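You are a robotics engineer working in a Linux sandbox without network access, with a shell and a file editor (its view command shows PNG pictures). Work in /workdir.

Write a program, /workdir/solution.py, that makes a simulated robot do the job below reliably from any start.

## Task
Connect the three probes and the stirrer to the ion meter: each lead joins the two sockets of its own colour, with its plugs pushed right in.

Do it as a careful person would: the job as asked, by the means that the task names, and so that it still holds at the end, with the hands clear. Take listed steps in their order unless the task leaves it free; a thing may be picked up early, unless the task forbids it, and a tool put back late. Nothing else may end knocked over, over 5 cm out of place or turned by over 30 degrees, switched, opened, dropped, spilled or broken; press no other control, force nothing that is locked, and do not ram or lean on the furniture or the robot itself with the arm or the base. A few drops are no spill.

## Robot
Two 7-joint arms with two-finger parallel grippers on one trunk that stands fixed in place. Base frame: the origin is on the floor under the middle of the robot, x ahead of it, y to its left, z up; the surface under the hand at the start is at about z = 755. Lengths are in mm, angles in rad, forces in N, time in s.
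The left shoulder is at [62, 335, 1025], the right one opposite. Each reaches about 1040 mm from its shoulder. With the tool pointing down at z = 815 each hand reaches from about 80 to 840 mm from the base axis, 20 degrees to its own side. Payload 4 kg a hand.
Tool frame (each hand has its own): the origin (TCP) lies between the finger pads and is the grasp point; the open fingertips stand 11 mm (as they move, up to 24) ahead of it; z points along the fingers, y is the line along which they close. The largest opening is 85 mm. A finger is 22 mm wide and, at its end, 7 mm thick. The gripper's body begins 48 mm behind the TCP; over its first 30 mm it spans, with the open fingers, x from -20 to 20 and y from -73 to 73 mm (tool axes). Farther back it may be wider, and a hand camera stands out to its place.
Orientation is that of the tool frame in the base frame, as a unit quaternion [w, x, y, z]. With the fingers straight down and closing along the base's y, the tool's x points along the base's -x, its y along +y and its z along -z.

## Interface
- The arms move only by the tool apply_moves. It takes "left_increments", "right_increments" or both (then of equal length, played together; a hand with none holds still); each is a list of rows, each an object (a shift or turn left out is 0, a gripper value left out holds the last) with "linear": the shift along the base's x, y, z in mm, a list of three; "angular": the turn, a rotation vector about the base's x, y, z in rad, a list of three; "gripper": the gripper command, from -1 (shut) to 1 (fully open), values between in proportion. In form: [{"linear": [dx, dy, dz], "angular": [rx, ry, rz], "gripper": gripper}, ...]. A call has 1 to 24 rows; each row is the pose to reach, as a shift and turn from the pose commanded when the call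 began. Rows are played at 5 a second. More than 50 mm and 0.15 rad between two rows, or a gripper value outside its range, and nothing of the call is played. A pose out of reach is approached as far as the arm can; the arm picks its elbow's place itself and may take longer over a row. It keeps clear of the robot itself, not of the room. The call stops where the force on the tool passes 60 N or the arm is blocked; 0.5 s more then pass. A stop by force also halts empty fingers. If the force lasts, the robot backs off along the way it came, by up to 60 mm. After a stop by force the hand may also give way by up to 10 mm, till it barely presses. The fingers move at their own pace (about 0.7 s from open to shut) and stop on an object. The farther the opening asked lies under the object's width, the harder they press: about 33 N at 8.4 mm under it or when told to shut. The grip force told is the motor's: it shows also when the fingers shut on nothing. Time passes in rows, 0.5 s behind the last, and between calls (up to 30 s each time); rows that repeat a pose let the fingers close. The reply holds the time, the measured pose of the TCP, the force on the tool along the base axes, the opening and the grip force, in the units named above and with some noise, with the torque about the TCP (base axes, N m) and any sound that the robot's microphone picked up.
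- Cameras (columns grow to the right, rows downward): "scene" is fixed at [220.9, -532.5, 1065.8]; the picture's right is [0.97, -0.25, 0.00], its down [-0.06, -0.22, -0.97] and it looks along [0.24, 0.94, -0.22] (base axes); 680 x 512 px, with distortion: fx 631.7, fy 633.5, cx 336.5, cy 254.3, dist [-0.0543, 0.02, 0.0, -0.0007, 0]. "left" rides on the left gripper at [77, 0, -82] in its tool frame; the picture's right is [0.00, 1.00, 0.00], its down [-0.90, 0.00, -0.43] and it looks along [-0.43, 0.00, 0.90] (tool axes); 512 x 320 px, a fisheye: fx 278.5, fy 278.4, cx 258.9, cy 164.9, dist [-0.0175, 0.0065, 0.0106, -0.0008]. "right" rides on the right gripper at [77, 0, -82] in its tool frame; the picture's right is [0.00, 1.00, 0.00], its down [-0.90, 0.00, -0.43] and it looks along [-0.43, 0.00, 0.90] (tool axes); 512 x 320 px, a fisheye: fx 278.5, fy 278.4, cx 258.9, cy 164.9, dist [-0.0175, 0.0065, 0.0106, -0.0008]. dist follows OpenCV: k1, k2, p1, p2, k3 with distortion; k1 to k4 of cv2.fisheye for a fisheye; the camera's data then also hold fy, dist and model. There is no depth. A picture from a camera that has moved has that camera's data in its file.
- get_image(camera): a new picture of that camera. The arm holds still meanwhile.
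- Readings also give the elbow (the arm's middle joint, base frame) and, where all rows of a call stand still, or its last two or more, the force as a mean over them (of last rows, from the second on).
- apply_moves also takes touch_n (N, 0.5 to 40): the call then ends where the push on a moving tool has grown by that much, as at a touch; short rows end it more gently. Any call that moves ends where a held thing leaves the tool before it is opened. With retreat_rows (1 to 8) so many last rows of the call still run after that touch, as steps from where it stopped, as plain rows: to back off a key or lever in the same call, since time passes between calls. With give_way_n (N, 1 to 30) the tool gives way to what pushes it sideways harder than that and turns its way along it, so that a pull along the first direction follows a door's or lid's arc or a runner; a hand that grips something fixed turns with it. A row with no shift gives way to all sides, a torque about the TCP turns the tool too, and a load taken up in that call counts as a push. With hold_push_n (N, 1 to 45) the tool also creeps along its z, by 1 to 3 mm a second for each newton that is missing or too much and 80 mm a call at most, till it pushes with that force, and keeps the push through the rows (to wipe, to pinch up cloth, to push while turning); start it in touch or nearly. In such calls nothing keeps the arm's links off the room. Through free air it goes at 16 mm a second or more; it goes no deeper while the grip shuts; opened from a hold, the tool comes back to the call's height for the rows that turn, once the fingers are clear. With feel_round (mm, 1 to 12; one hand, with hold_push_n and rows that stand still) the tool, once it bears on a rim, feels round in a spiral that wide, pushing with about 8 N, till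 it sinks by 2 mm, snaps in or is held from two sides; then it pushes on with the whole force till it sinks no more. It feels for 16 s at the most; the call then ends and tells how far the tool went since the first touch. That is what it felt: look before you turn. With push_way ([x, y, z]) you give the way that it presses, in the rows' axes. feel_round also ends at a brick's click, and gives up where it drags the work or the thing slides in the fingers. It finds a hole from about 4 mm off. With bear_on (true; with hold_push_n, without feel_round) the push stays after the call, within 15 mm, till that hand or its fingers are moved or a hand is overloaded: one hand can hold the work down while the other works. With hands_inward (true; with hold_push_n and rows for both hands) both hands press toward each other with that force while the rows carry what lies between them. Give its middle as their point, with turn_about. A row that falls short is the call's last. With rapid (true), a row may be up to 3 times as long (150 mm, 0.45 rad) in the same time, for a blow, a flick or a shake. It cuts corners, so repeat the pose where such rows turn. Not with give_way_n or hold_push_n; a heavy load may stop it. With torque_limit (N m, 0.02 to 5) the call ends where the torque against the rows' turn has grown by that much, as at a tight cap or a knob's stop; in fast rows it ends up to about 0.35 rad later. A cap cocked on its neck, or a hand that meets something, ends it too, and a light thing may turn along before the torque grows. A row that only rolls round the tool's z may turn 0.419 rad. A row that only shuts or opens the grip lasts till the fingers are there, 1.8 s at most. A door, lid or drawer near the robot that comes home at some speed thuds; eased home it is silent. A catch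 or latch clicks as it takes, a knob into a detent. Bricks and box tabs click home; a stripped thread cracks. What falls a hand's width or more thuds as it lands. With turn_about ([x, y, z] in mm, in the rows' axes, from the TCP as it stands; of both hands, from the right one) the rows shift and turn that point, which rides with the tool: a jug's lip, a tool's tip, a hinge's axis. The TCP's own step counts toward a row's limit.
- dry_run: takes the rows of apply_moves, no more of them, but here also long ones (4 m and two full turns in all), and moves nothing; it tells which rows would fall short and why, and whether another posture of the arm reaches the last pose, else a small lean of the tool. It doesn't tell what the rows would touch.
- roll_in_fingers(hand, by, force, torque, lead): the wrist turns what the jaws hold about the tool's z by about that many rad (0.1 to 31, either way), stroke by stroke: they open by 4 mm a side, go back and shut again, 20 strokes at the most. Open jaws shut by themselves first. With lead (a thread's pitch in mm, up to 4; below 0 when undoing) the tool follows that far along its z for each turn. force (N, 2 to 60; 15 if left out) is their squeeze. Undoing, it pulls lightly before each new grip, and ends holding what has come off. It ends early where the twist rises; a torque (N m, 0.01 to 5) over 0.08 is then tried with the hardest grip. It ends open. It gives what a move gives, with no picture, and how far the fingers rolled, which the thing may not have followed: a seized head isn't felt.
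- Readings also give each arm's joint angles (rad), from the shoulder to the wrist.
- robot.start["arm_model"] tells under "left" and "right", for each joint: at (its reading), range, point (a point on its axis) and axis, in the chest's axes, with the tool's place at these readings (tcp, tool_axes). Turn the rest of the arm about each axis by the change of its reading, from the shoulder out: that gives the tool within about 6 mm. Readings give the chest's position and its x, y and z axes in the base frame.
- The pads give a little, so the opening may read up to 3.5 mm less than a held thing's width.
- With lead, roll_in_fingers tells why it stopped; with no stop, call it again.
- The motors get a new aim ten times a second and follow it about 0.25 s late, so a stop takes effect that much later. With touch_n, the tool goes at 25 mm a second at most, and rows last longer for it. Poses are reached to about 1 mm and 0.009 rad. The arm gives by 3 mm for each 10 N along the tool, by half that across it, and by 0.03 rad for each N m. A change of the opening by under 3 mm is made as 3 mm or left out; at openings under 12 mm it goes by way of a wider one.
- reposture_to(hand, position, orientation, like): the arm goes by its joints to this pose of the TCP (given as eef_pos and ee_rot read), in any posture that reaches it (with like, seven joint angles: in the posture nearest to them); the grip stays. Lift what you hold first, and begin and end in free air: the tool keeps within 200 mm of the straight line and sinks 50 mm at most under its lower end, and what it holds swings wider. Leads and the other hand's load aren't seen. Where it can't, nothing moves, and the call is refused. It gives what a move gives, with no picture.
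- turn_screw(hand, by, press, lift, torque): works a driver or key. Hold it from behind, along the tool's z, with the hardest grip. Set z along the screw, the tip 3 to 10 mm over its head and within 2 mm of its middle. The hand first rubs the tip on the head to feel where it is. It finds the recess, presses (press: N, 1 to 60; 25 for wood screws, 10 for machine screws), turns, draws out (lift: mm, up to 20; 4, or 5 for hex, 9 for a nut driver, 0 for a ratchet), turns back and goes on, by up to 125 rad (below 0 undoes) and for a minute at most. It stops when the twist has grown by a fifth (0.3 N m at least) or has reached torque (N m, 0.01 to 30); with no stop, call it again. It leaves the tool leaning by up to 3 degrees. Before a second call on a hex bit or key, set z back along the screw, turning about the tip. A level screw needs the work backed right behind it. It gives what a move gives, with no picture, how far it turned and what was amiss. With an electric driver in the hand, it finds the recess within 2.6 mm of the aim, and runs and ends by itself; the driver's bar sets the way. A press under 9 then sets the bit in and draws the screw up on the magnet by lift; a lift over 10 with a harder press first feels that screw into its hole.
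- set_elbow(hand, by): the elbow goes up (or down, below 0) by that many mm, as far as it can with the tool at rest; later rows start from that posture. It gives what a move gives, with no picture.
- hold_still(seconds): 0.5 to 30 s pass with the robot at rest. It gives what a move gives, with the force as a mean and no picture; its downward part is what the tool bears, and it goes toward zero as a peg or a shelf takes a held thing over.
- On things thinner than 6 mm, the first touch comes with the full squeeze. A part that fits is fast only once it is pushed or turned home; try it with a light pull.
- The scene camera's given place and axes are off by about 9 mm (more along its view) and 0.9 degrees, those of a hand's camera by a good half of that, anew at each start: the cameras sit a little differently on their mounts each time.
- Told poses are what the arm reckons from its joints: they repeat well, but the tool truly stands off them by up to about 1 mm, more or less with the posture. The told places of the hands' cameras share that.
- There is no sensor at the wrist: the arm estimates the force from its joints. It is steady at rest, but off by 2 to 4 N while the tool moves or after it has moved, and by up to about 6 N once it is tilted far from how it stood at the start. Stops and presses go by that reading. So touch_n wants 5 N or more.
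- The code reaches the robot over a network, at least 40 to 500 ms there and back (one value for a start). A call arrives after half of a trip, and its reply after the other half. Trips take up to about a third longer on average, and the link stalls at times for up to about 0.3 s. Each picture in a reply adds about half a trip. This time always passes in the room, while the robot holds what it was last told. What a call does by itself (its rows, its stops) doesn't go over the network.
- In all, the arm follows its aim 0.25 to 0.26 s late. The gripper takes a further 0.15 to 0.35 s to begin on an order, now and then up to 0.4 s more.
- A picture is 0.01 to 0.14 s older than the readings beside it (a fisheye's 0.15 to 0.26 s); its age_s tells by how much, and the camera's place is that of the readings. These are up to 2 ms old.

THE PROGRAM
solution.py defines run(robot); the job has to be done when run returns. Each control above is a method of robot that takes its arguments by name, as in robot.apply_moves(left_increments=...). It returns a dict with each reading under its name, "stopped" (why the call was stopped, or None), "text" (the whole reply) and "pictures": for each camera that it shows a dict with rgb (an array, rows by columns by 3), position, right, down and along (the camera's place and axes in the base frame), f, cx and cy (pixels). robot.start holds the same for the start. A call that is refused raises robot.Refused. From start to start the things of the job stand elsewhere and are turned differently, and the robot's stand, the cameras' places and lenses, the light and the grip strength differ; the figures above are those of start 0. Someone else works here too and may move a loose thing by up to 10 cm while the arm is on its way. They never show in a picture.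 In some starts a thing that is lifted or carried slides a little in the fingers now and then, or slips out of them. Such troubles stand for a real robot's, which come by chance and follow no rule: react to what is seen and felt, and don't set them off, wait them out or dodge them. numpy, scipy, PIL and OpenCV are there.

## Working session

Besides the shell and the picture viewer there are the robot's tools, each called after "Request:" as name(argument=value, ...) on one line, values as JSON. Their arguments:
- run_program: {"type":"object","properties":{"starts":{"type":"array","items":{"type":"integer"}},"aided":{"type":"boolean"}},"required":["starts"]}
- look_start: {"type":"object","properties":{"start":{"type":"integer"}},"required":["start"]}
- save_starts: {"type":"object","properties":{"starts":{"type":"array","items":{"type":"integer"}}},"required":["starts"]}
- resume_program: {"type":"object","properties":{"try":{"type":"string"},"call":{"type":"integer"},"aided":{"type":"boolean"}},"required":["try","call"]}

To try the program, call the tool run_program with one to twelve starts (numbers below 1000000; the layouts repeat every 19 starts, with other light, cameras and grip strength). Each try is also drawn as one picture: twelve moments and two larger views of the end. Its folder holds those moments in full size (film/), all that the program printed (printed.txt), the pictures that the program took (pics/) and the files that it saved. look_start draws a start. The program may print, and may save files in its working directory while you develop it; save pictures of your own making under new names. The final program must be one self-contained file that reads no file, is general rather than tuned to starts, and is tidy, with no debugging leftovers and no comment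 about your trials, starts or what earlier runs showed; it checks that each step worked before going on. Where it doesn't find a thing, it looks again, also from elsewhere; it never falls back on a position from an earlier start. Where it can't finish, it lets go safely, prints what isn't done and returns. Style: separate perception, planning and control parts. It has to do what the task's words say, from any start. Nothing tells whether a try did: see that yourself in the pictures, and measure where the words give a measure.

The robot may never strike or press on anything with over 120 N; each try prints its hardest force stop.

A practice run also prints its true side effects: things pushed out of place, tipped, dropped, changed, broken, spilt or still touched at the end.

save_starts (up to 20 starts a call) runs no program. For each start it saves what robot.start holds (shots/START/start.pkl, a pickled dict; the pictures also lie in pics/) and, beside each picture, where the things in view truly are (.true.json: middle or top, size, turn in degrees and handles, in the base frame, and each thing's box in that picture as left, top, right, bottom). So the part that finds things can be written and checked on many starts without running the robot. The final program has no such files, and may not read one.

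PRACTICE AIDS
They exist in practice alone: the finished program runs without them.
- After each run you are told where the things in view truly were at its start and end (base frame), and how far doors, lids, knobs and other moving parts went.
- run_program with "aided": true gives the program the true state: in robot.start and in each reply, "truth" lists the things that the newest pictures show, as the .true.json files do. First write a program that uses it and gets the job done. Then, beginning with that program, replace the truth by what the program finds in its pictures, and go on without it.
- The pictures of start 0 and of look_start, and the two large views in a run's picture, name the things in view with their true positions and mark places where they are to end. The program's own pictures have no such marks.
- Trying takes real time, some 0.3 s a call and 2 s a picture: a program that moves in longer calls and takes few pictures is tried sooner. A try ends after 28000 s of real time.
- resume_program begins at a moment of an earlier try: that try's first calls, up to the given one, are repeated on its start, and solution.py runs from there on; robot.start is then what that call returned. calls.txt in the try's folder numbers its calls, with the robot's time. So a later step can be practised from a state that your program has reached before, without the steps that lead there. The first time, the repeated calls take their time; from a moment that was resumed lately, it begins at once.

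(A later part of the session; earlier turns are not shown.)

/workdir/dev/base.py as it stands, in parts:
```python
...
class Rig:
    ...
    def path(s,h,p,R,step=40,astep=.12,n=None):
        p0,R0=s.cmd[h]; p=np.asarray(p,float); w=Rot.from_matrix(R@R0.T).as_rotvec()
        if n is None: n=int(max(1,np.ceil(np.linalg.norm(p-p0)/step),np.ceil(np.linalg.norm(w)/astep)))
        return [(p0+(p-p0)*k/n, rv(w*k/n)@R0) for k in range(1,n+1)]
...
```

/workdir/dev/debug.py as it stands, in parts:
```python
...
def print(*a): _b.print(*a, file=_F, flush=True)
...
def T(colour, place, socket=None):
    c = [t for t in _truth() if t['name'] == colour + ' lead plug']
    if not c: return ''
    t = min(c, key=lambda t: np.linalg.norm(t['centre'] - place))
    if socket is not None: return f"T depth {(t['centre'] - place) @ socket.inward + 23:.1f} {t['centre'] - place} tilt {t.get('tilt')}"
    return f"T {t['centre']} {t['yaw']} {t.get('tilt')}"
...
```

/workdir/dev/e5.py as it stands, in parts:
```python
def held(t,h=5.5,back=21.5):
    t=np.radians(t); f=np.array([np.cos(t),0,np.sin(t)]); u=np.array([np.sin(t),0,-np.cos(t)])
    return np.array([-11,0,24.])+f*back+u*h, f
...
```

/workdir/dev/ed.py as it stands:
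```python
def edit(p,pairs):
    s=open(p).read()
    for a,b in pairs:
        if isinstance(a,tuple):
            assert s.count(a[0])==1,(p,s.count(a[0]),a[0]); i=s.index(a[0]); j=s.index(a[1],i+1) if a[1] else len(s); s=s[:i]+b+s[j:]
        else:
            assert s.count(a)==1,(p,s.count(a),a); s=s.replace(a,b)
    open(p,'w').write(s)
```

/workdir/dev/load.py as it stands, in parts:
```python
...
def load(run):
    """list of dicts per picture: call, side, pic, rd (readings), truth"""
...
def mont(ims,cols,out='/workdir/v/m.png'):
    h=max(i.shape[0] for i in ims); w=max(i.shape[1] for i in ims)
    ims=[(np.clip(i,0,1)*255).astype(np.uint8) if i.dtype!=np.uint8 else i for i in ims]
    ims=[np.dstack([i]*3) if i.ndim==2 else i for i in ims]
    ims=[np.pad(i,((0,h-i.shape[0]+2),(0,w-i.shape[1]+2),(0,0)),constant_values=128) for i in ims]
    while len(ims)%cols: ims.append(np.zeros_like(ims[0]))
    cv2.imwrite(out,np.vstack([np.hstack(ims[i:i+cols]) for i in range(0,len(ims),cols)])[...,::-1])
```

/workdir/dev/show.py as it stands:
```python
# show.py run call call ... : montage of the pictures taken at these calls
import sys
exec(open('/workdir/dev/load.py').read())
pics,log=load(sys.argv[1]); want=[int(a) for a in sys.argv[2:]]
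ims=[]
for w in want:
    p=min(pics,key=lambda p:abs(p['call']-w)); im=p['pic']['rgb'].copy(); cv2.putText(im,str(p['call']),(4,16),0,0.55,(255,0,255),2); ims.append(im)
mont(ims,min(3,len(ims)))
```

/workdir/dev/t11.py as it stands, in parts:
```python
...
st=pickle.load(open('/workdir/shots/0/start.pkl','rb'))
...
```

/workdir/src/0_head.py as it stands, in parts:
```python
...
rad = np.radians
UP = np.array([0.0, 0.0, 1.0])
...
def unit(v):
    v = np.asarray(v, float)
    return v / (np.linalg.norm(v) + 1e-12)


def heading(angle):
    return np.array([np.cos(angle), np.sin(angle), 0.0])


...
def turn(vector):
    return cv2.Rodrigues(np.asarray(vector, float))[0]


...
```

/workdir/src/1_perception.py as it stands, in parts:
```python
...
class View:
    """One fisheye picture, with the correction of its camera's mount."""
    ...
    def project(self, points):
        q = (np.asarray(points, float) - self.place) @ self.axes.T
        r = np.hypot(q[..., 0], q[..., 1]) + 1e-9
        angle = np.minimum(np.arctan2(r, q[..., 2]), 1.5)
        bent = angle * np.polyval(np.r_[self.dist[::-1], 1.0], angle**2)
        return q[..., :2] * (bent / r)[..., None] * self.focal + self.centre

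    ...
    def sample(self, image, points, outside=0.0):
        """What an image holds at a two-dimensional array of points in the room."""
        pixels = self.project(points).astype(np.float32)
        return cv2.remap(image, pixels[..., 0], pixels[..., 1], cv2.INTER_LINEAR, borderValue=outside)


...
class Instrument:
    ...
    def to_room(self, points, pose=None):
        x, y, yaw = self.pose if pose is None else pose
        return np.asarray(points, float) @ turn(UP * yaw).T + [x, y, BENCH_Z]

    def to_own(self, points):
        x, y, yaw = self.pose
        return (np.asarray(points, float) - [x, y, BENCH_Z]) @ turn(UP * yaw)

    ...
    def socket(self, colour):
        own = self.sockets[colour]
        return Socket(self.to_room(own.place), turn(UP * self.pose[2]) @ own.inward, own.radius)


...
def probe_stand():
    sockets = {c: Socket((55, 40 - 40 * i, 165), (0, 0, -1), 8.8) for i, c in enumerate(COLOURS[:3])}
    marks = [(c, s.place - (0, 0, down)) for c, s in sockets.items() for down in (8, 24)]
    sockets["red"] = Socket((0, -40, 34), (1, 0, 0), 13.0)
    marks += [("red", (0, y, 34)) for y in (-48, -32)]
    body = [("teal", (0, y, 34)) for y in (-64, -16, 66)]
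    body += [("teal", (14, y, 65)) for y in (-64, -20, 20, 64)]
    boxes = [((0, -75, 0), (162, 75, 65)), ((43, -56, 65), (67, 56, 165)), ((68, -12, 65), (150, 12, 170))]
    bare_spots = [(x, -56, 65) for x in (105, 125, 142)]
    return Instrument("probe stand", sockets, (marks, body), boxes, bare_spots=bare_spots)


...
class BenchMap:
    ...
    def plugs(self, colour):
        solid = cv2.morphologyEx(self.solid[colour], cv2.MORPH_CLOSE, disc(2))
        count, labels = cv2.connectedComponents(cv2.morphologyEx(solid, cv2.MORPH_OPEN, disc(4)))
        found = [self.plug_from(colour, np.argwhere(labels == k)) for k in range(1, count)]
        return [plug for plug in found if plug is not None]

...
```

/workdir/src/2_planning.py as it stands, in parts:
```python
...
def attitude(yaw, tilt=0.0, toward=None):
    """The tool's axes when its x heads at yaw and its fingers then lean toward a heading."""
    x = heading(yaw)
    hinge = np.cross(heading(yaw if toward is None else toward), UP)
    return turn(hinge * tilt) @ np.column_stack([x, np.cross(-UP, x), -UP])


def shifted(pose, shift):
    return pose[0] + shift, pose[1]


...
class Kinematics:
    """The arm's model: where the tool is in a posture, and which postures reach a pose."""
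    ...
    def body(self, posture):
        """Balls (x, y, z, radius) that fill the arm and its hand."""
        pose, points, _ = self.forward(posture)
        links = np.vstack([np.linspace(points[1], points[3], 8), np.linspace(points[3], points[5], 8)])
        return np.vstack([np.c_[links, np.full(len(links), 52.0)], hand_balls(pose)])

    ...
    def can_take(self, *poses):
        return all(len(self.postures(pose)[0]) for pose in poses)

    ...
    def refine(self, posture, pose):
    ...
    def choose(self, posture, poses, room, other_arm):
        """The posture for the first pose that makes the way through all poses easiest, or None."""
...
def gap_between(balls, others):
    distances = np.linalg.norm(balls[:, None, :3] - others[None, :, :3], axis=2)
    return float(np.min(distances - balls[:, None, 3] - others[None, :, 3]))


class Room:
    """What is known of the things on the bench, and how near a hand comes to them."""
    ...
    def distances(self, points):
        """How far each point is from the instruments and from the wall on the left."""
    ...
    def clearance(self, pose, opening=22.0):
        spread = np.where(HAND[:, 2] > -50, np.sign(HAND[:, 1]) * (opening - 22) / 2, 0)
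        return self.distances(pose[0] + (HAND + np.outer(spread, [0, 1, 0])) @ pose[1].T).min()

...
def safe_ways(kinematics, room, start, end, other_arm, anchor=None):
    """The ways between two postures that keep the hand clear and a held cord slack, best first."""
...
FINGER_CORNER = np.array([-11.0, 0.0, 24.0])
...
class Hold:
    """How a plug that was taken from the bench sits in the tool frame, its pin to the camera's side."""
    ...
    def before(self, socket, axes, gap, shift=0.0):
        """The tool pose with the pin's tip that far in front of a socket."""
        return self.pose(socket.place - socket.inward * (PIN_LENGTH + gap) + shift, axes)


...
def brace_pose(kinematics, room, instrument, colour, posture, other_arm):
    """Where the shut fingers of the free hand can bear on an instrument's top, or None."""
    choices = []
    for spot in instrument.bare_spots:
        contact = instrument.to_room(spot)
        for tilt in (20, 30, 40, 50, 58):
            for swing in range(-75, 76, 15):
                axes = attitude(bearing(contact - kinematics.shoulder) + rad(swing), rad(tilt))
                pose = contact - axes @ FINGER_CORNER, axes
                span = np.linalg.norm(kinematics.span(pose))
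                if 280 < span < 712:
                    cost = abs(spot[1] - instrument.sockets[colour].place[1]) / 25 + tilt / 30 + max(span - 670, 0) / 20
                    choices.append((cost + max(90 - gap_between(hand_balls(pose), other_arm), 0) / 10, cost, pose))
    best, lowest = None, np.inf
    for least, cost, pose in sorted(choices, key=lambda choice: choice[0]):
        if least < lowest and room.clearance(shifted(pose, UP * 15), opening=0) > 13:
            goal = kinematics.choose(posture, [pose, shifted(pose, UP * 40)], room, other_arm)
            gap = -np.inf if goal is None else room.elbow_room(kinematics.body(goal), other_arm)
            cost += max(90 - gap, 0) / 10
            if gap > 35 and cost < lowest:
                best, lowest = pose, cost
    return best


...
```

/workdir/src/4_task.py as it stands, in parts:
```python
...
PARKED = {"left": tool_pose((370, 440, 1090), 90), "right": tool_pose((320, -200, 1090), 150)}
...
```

View /workdir/v/m.png

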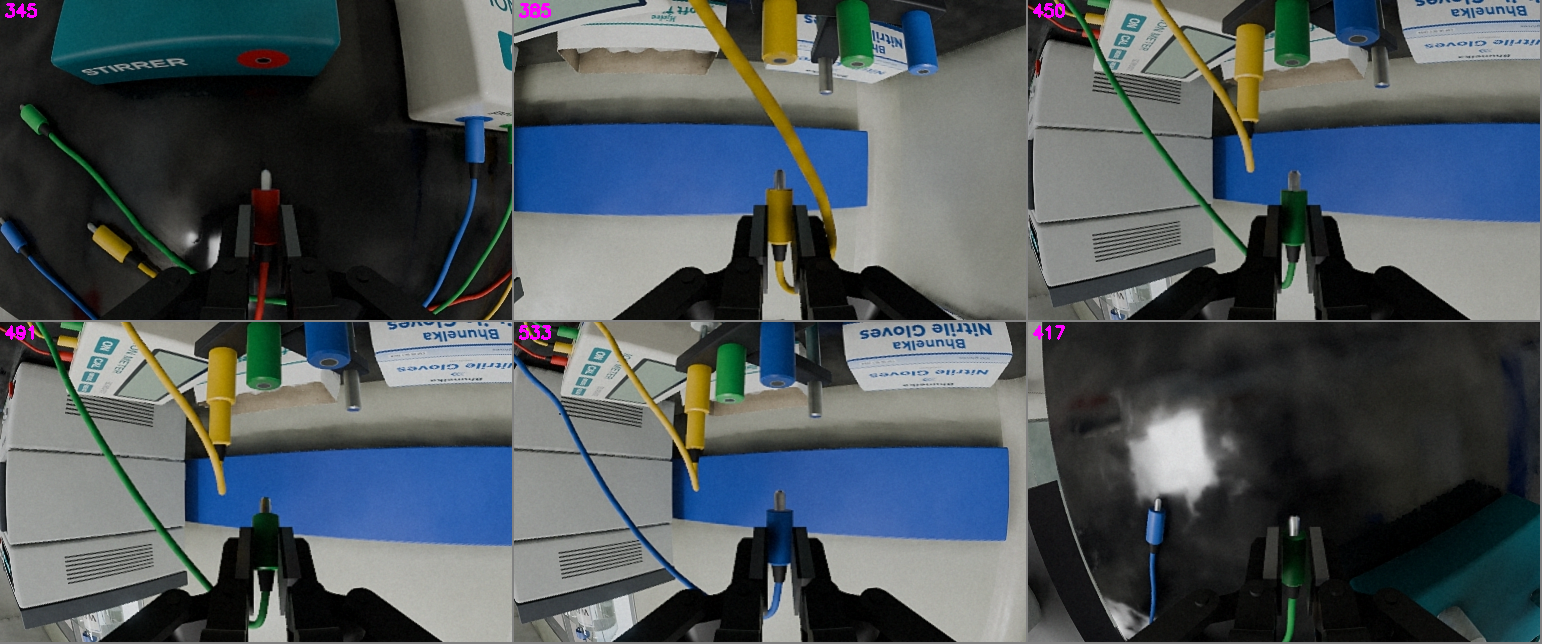

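```bash
cd /workdir && python dev/show.py 017_start1 368 405 432 473 477 511; cp v/m.png v/m2.png; ls runs/017_start1/film
```

```text
00_0s.png
01_43s.png
02_72s.png
03_114s.png
04_163s.png
05_234s.png
06_294s.png
07_405s.png
08_554s.png
09_720s.png
10_802s.png
11_916s.png
```

View /workdir/v/m2.png

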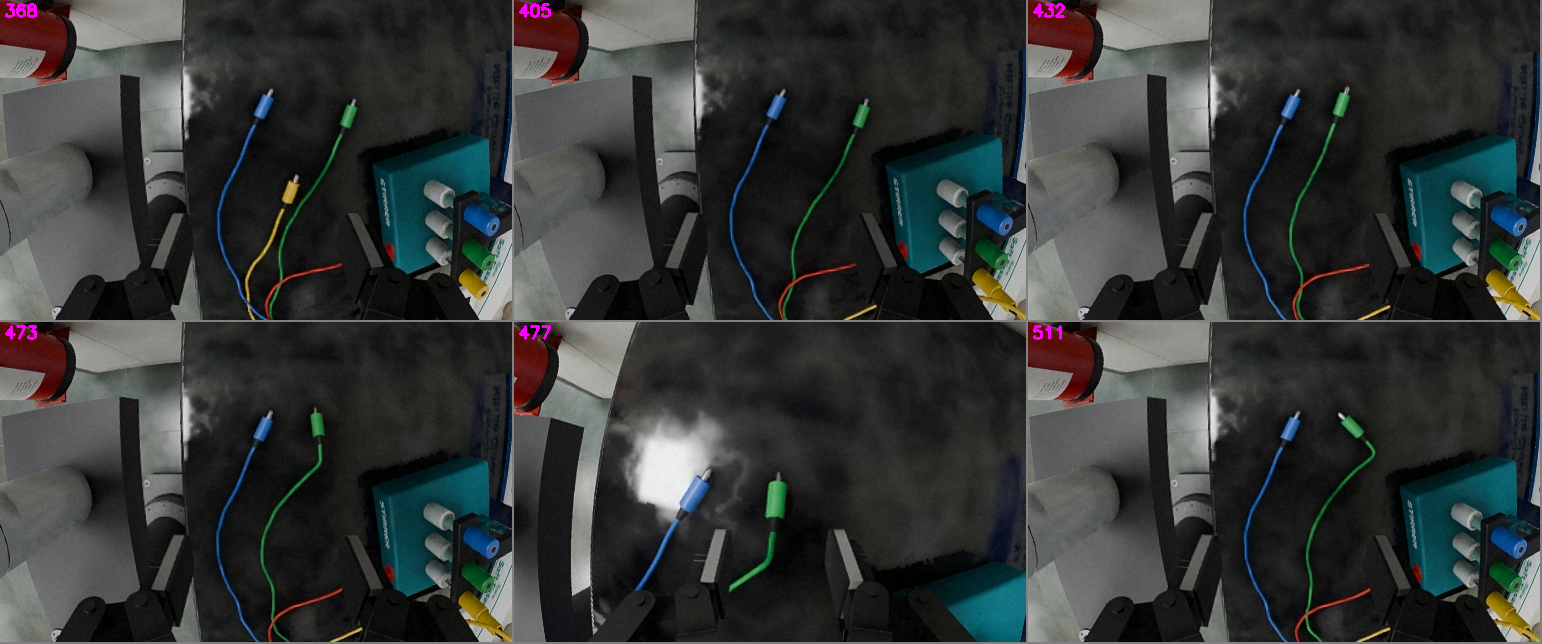

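View /workdir/runs/017_start1/film.png

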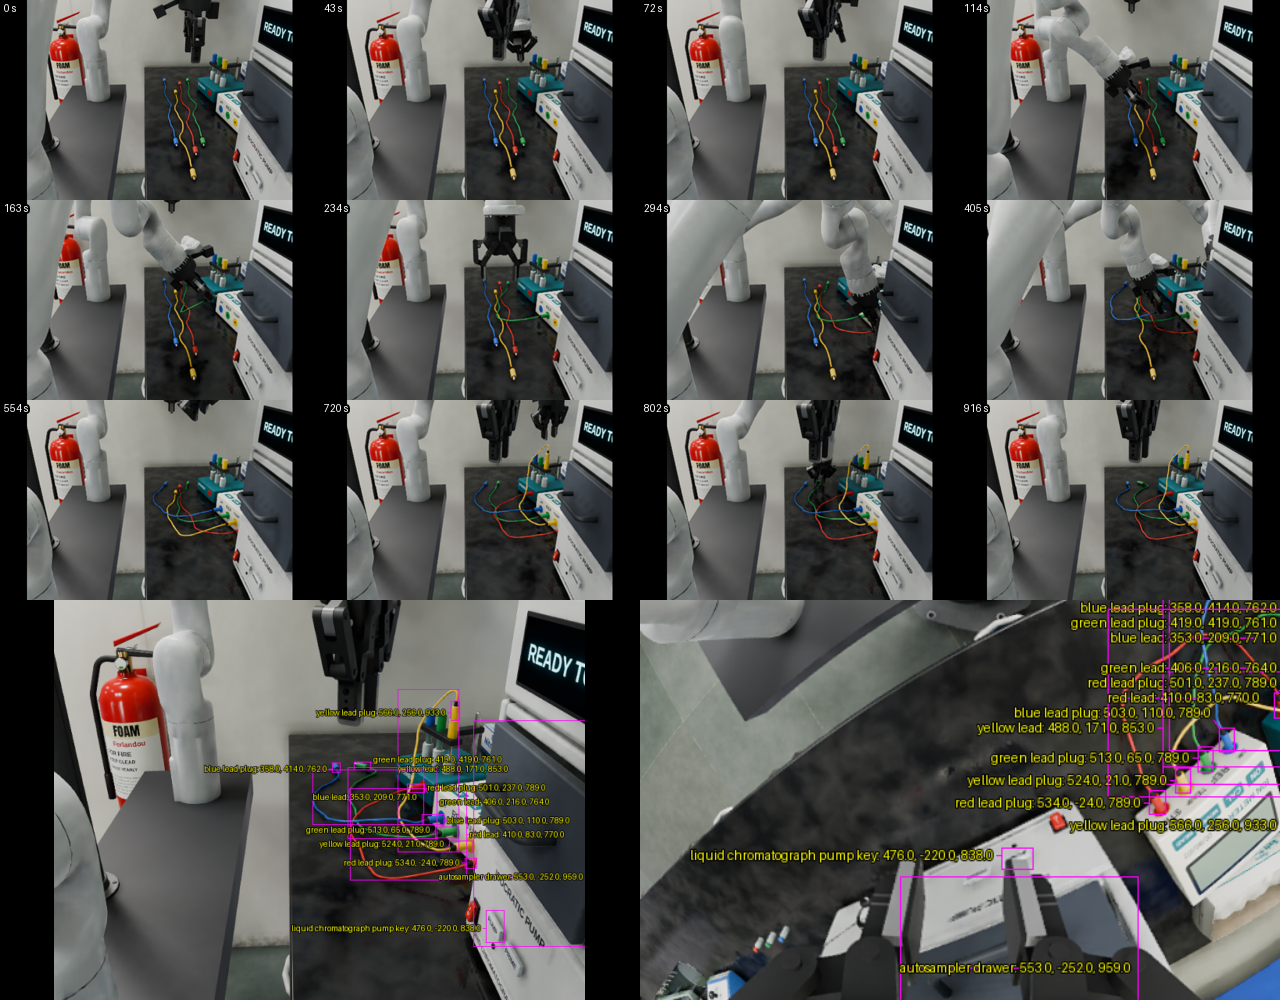

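```bash
cd /workdir && cat > dev/t13.py <<'E'
exec(open('/workdir/dev/load.py').read())
ims=[]
for run,pose,mount in (('017_start1',[497.3,283.3,14.0],[-3.7,-3,-6.1,-.2,.2,-.2]),('017_start10',[689.7,280.8,31.9],[1.1,.1,5.2,-.2,0,.2])):
    pics,log=load(run); st=probe_stand(); st.pose=np.r_[pose[:2],rad(pose[2])]
    m=np.r_[mount[:3],rad(mount[3:])]
    for p in [p for p in pics if p['side']=='left'][1:7]:
        v=View(p['pic'],m); S=3
        im=cv2.resize(p['pic']['rgb'],None,fx=S,fy=S,interpolation=cv2.INTER_CUBIC)
        im=(255*(im/255.)**0.6).astype(np.uint8)
        for q in [(140,0,z) for z in (65,130,150,170)]+[(100,0,130),(55,0,165)]:
            u=(v.project(st.to_room(q))+.5)*S; cv2.circle(im,tuple(u.astype(int)),2,(255,0,255),-1)
        c=((v.project(st.to_room((100,0,130)))+.5)*S).astype(int)
        im=np.pad(im,((400,400),(400,400),(0,0)))[c[1]+400-190:c[1]+400+190,c[0]+400-190:c[0]+400+190]
        if im.size and im.mean()>15: ims.append(im)
mont(ims[:8],4)
E
python dev/t13.py; cat dev/t11.py
```

```text
exec(open('/workdir/dev/load.py').read())
exec(open('/workdir/src/4_task.py').read().split('class Job')[0])
st=pickle.load(open('/workdir/shots/0/start.pkl','rb'))
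KR,KL=Kinematics(st,'right'),Kinematics(st,'left')
room=Room(); far=np.array([[0,0,-5000,1.]])
qL=KL.choose(np.array(st['left_joint angles']),[PARKED['left']],room,far); qR=KR.choose(np.array(st['right_joint angles']),[PARKED['right']],room,far)
LAY=[((628.7,160.6,-12.4),(586,388,7),(569,-41)),((499,124,-7),(511,345,-2),(476,-86)),((692,89,-5),(690,281,32),(620,-135)),((529,44,14),(497,283,14),(473,-140)),((587,98,-23),(580,310,0),(530,-83)),((500,170,10),(480,400,-10),(470,-35))]
for mp,sp,nb in LAY:
    room.meter.pose=np.r_[mp[:2],rad(mp[2])]; room.stand.pose=np.r_[sp[:2],rad(sp[2])]; room.neighbour.pose=np.r_[nb,0.]; room.left=nb[1]+755
    print(mp,sp); t=time.time()
    for K,q,K2,q2,ins,order in((KR,qR,KL,qL,room.meter,COLOURS),(KL,qL,KR,qR,room.stand,['red'])):
        print('  calib',[int(K.can_take(p) and room.clearance(p)>25) for tg,d,tw,*a in CALIBRATION_VIEWS[ins.name] for p in [viewing_pose(ins.to_room(tg),d,ins.pose[2]+rad(tw),*rad(a))]])
        for c in order:
            ax=insertion_axes(K,room,ins,c,Hold()); s=ins.socket(c)
            g=K.choose(q,[Hold().before(s,ax,35),Hold().before(s,ax,0)],room,K2.body(q2)); g2=K.refine(g,Hold().before(s,ax,-9))
            other=np.vstack([K.body(g),K.body(g2)])
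            b=brace_pose(K2,room,ins,c,q2,other)
            if b is None: print('  ',c,None); continue
            gb=K2.choose(q2,[shifted(b,UP*40),b],room,other); w=next(safe_ways(K2,room,q2,gb,K.body(g)),None)
            print('  ',c,'spot',ins.to_own(b[0]+b[1]@FINGER_CORNER),'tilt',round(np.degrees(np.arccos(-b[1][2,2]))),'toward',round(np.degrees(bearing(b[1][:,2]))),'span',round(np.linalg.norm(K2.span(b))),'gap',round(gap_between(K2.body(gb),other)),'parkgap',round(gap_between(K2.body(q2),other)),'way',w and len(w))
    print('  t',round(time.time()-t,1))
```

View /workdir/v/m.png

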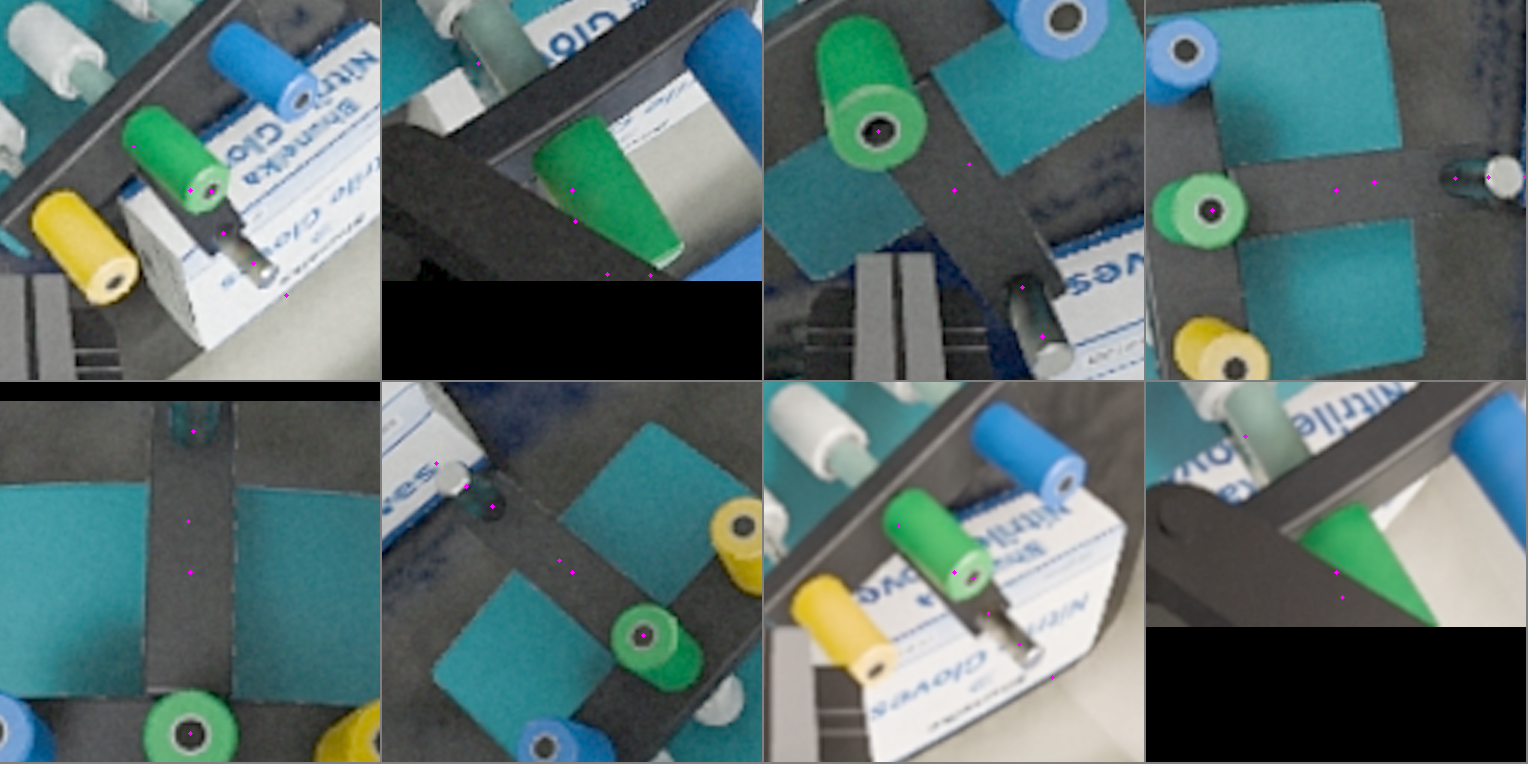

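```bash
cd /workdir && cat > dev/lay.py <<'E'
exec(open('/workdir/dev/load.py').read())
exec(open('/workdir/src/4_task.py').read().split('class Job')[0])
def layout(s):
    things={}; plugs=[]
    for f in glob.glob(f'/workdir/shots/{s}/pics/*.true.json'):
        d=json.load(open(f)); d=d['things'] if isinstance(d,dict) and 'things' in d else d
        for t in d:
            if t['name'].endswith('plug'):
                if not any(p['centre']==t['centre'] for p in plugs): plugs.append(t)
            else: things[t['name']]=t
    return things,plugs
if __name__=='__main__' and len(sys.argv)>1 and sys.argv[1]=='list':
    for s in range(19):
        th,pl=layout(s); print(s,[(k,th[k]['centre'],th[k].get('yaw')) for k in ('ion meter','probe stand','liquid chromatograph power switch') if k in th],len(pl))
E
python dev/lay.py list; python - <<'E'
import json,glob
print(open(glob.glob('/workdir/shots/0/pics/*scene*.true.json')[0]).read()[:600])
E
```

```text
0 [('liquid chromatograph power switch', [575.0, -60.0, 809.0], None)] 8
1 [('liquid chromatograph power switch', [475.0, -160.0, 809.0], None)] 8
2 [('liquid chromatograph power switch', [525.0, -160.0, 809.0], None)] 8
3 [('liquid chromatograph power switch', [525.0, -110.0, 809.0], None)] 8
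4 [('liquid chromatograph power switch', [475.0, -110.0, 809.0], None)] 8
5 [('liquid chromatograph power switch', [575.0, -110.0, 809.0], None)] 8
6 [('liquid chromatograph power switch', [575.0, -60.0, 809.0], None)] 8
7 [('liquid chromatograph power switch', [525.0, -110.0, 809.0], None)] 8
8 [('liquid chromatograph power switch', [475.0, -60.0, 809.0], None)] 8
9 [('probe stand', [641.0, 332.0, 837.0], -78.0), ('liquid chromatograph power switch', [525.0, -160.0, 809.0], None)] 8
10 [('liquid chromatograph power switch', [625.0, -160.0, 809.0], None)] 8
11 [('liquid chromatograph power switch', [575.0, -110.0, 809.0], None)] 8
12 [('probe stand', [624.0, 315.0, 837.0], -90.0), ('liquid chromatograph power switch', [525.0, -160.0, 809.0], None)] 8
13 [('probe stand', [677.0, 338.0, 837.0], -91.0), ('liquid chromatograph power switch', [525.0, -160.0, 809.0], None)] 8
14 [('liquid chromatograph power switch', [575.0, -160.0, 809.0], None)] 8
15 [('liquid chromatograph power switch', [625.0, -160.0, 809.0], None)] 8
16 [('liquid chromatograph power switch', [525.0, -160.0, 809.0], None)] 8
17 [('ion meter', [584.0, 114.0, 794.0], -97.0), ('liquid chromatograph power switch', [475.0, -110.0, 809.0], None)] 8
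18 [('probe stand', [656.0, 251.0, 837.0], -87.0), ('liquid chromatograph power switch', [525.0, -160.0, 809.0], None)] 8
{"time_s": 0.0, "things": [{"name": "yellow lead", "centre": [411.0, 228.0, 758.0], "corners": [[406.0, 7.0, 761.0], [406.0, 7.0, 761.0], [420.0, 449.0, 761.0], [420.0, 449.0, 761.0]], "top_z": 761.0, "box": [311, 292, 387, 423]}, {"name": "yellow lead plug", "centre": [406.0, -14.0, 761.0], "size": [12.0, 12.0, 46.0], "yaw": -1.0, "tilt": 90, "foot_top_z": [755.0, 767.0], "box": [384, 420, 405, 449]}, {"name": "yellow lead plug", "centre": [421.0, 470.0, 761.0], "size": [12.0, 12.0, 46.0], "yaw": -2.0, "tilt": 90, "foot_top_z": [755.0, 767.0], "box": [304, 284, 315, 295]}, {"name": "blue lead
```

```bash
cd /workdir && cat > dev/rl.py <<'E'
exec(open('/workdir/dev/load.py').read())
exec(open('/workdir/src/4_task.py').read().split('class Job')[0])
st=pickle.load(open('/workdir/shots/0/start.pkl','rb'))
KR,KL=Kinematics(st,'right'),Kinematics(st,'left')
far=np.array([[0,0,-5000,1.]])
qL=KL.choose(np.array(st['left_joint angles']),[PARKED['left']],Room(),far); qR=KR.choose(np.array(st['right_joint angles']),[PARKED['right']],Room(),far)
KNOWN=[((628.7,160.6,-12.4),(586,388,7),(575,-60)),((499,124,-7),(511,345,-2),(475,-110)),((692,89,-5),(690,281,32),(625,-160)),((529,44,14),(497,283,14),(475,-160)),((587,98,-23),(580,310,0),(525,-110)),((600,62,-8),(646,260,2),(575,-160))]
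def make(mp,sp,sw):
    room=Room(); room.meter.pose=np.r_[mp[:2],rad(mp[2])]; room.stand.pose=np.r_[sp[:2],rad(sp[2])]; room.neighbour.pose=np.array([sw[0]+2,sw[1]+25,0.]); room.left=sw[1]+780; room.front=sw[0]-200
    return room
def rooms(n,seed=0):
    rng=np.random.default_rng(seed)
    for k in KNOWN: yield make(*k)
    while n:
        sw=rng.choice([475,525,525,575,575,625]),rng.choice([-60,-110,-160,-160])
        ym,ys=rng.uniform(-25,25),rng.uniform(-32,32)
        m=np.r_[sw[0]+rng.uniform(105,155),sw[1]+rng.uniform(190,245)]-85*heading(rad(ym))[:2]
        s=np.r_[sw[0]+rng.uniform(90,155),sw[1]+rng.uniform(405,500)]-80*heading(rad(ys))[:2]
        r=make((*m,ym),(*s,ys),sw)
        pts=r.meter.to_room([(x,y,30) for x in np.linspace(0,170,8) for y in (-105,105)])
        mp=r.meter.pose; r.meter.pose=None; d=r.distances(pts).min(); r.meter.pose=mp
        if d>12: n-=1; yield r
def name(r): return 'M(%d,%d,%d) S(%d,%d,%d)'%(*r.meter.pose[:2],np.degrees(r.meter.pose[2]),*r.stand.pose[:2],np.degrees(r.stand.pose[2]))
E
python - <<'E'
exec(open('/workdir/dev/ed.py').read())
edit('/workdir/src/1_perception.py',[('''    boxes = [((0, -75, 0), (162, 75, 65)), ((43, -56, 65), (67, 56, 165)), ((68, -12, 65), (150, 12, 170))]
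    bare_spots = [(x, -56, 65) for x in (105, 125, 142)]
''','''    boxes = [((0, -75, 0), (162, 75, 65)), ((43, -56, 65), (67, 56, 165)), ((67, -12, 65), (152, 12, 130)),
             ((134, -6, 130), (146, 6, 162))]
    bare_spots = [(105, 0, 130), (105, -56, 65), (140, -56, 65)]
''')])
edit('/workdir/src/2_planning.py',[('for tilt in (20, 30, 40, 50, 58):','for tilt in (20, 30, 40, 50, 60, 70):')])
E
cat > dev/t14.py <<'E'
exec(open('/workdir/dev/rl.py').read())
def attempt(room,K,q,K2,q2,rolls):
    ins=room.stand; s=ins.socket('red'); out=[]
    for roll in rolls:
        ax=turn(s.inward*rad(roll))@attitude(ins.pose[2],Hold().tilt)
        poses=[Hold().before(s,ax,g) for g in (35,0,-9)]
        if not K.can_take(*poses): continue
        if min(room.clearance(p) for p in poses)<1: continue
        g=K.choose(q,poses[:2],room,K2.body(q2)); other=np.vstack([K.body(g),K.body(K.refine(g,poses[2]))])
        b=brace_pose(K2,room,ins,'red',q2,other)
        if b is None: out.append(f'{roll}:-'); continue
        gb=K2.choose(q2,[shifted(b,UP*40),b],room,other); w=next(safe_ways(K2,room,q2,gb,K.body(g)),None)
        out.append(f"{roll}:z{ins.to_own(b[0]+b[1]@FINGER_CORNER)[2]:.0f} t{np.degrees(np.arccos(-b[1][2,2])):.0f} g{gap_between(K2.body(gb),other):.0f}{'' if w else ' NOWAY'}")
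        if w: break
    return ' '.join(out)
for room in rooms(20):
    t=time.time()
    room.stand.bare_spots=[(105,0,130),(105,-56,65),(140,-56,65)]
    a=attempt(room,KL,qL,KR,qR,(0,-15,-30,-45))
    room.stand.bare_spots=[(105,0,130),(105,56,65),(140,56,65)]
    b=attempt(room,KR,qR,KL,qL,(0,10,20,30,40,50))
    print(name(room),'| L',a,'| R',b,'|',round(time.time()-t),flush=True)
E
timeout 560 python dev/t14.py
```

```text
M(628,160,-12) S(586,388,7) | L 0:- -15:- -30:- -45:- | R 20:z130 t30 g83 | 0
M(499,124,-7) S(511,345,-2) | L 0:z65 t40 g43 NOWAY -15:z65 t60 g58 NOWAY -30:z65 t60 g80 NOWAY -45:z65 t60 g92 NOWAY | R 0:- 10:z130 t30 g57 | 2
M(692,89,-5) S(690,281,32) | L 0:- -15:- -30:- -45:- | R 0:z65 t20 g95 | 0
M(529,44,14) S(497,283,14) | L 0:z65 t60 g31 NOWAY | R 0:z130 t40 g58 | 0
M(587,98,-23) S(580,310,0) | L 0:- -15:- -30:- -45:- | R 0:- 10:z130 t30 g61 | 1
M(600,62,-8) S(646,260,2) | L 0:- -15:- -30:- -45:- | R 0:z130 t40 g50 | 0
M(647,91,-11) S(704,341,-29) | L 0:z65 t60 g57 | R 30:z130 t30 g73 | 0
M(526,138,8) S(550,425,9) | L 0:- -15:- -30:- -45:- | R 20:z130 t30 g82 | 0
M(565,26,7) S(583,278,12) | L 0:- -15:- -30:- -45:- | R 0:z130 t40 g57 | 0
M(591,100,0) S(579,291,24) | L 0:- -15:- -30:- -45:- | R 0:z65 t30 g101 | 0
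M(640,54,-8) S(626,262,-6) | L 0:- -15:z65 t50 g46 NOWAY -30:z65 t50 g67 NOWAY -45:z65 t50 g81 NOWAY | R 0:z65 t50 g96 | 2
M(591,12,14) S(560,282,-16) | L 0:z65 t40 g51 NOWAY -15:z65 t40 g73 NOWAY -30:z65 t50 g90 NOWAY -45:z65 t50 g104 NOWAY | R 0:- 10:z130 t30 g53 | 2
M(648,26,21) S(612,309,-3) | L 0:z65 t60 g47 NOWAY -15:z65 t50 g66 NOWAY -30:z65 t50 g67 NOWAY -45:z65 t50 g81 NOWAY | R 10:z130 t30 g58 | 2
M(589,24,22) S(569,323,-2) | L 0:z65 t60 g48 NOWAY -15:z65 t50 g67 NOWAY -30:z65 t50 g94 NOWAY -45:z65 t60 g89 NOWAY | R 0:- 10:z130 t30 g58 | 2
M(543,69,11) S(534,364,13) | L 0:- -15:- -30:z65 t60 g54 NOWAY -45:z65 t60 g69 NOWAY | R 0:z130 t40 g50 | 1
M(651,117,-24) S(601,305,23) | L 0:- -15:- -30:- -45:- | R 0:z130 t30 g56 | 0
M(678,115,-24) S(642,302,16) | L 0:- -15:- -30:- -45:- | R 0:z130 t40 g58 | 0
M(644,172,-7) S(602,374,-4) | L 0:z65 t60 g32 NOWAY -15:z65 t60 g57 NOWAY -30:z65 t60 g79 NOWAY -45:z65 t60 g68 NOWAY | R 20:z130 t30 g78 | 2
M(561,82,-13) S(577,354,-24) | L 0:z65 t50 g69 NOWAY -15:z65 t60 g82 NOWAY -30:z65 t40 g94 | R 20:z130 t20 g57 | 1
M(537,80,-10) S(547,287,-5) | L 0:z65 t50 g46 NOWAY -15:z65 t60 g56 NOWAY -30:z65 t60 g79 NOWAY -45:z65 t60 g91 NOWAY | R 0:- 10:z130 t30 g59 | 2
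M(595,56,-4) S(595,278,21) | L 0:- -15:- -30:- -45:- | R 0:z130 t40 g59 | 0
M(583,97,0) S(563,336,30) | L 0:- -15:- -30:- | R 0:z130 t40 g59 | 0
M(644,46,0) S(598,342,-9) | L 0:z65 t60 g57 NOWAY -15:z65 t50 g75 | R 10:z130 t30 g53 | 1
M(604,139,8) S(646,379,13) | L 0:- -15:- -30:- -45:- | R  | 0
M(624,57,-15) S(648,296,1) | L 0:- -15:- -30:z65 t60 g58 NOWAY -45:z65 t60 g73 NOWAY | R 10:z130 t40 g69 | 1
M(576,127,13) S(558,368,30) | L 0:- -15:- -30:- | R 0:z130 t40 g59 | 0
```

```bash
cd /workdir
cat > dev/t15.py <<'E'
# collect held-plug pictures with truth
exec(open('/workdir/dev/load.py').read())
import re
out=[]
for run in sorted(os.listdir('runs')):
    if run[:3] not in sys.argv[1].split(','): continue
    if not os.path.exists(f'runs/{run}/log.pkl'): continue
    pics,log=load(run); txt=open(f'runs/{run}/debug.txt').read()
    mounts={}
    for m in re.finditer(r'(left|right) mount \[([^\]]*)\] \[([^\]]*)\]',txt): mounts[m[1]]=np.r_[np.array(m[2].split(),float),rad(np.array(m[3].split(),float))]
    for p in pics:
        s=p['side']; rd=p['rd']
        if s not in mounts or not 9<rd[s+'_opening']<14 or not p['truth']: continue
        w,x,y,z=rd[s+'_ee_rot']; ax=Rotation.from_quat([x,y,z,w]).as_matrix(); pl=np.array(rd[s+'_eef_pos'])
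        c=[t for t in p['truth'] if t['name'].endswith('plug')]
        t=min(c,key=lambda t:np.linalg.norm(t['centre']-pl))
        if np.linalg.norm(t['centre']-pl)>45: continue
        out.append(dict(run=run,call=p['call'],pic=p['pic'],mount=mounts[s],place=pl,axes=ax,colour=t['name'].split()[0],true=ax.T@(t['centre']-pl),tilt=t.get('tilt')))
pickle.dump(out,open('/tmp/held.pkl','wb')); print(len(out))
E
python dev/t15.py 016,017
cat > dev/t16.py <<'E'
exec(open('/workdir/dev/load.py').read())
H=pickle.load(open('/tmp/held.pkl','rb')); h0=Hold()
ims=[]
for h in H[::max(1,len(H)//45)]+[h for h in H if h['run']=='017_start1' and h['call']>400]:
    v=View(h['pic'],h['mount']); end=h['place']+h['axes']@h0.face; axis=h['axes']@h0.axis
    across=unit(np.cross(end-v.place,axis)); al,sd=np.arange(16,-46,-.25),np.arange(-12,12,.25)
    P=end+al[:,None,None]*axis+sd[:,None]*across
    im=v.sample(v.rgb,P)**0.7; im[64,:8]=(1,0,1); im[64+106,:8]=(1,0,1)
    ims.append(im)
mont(ims[:64],16)
E
python dev/t16.py
```

```text
253
```

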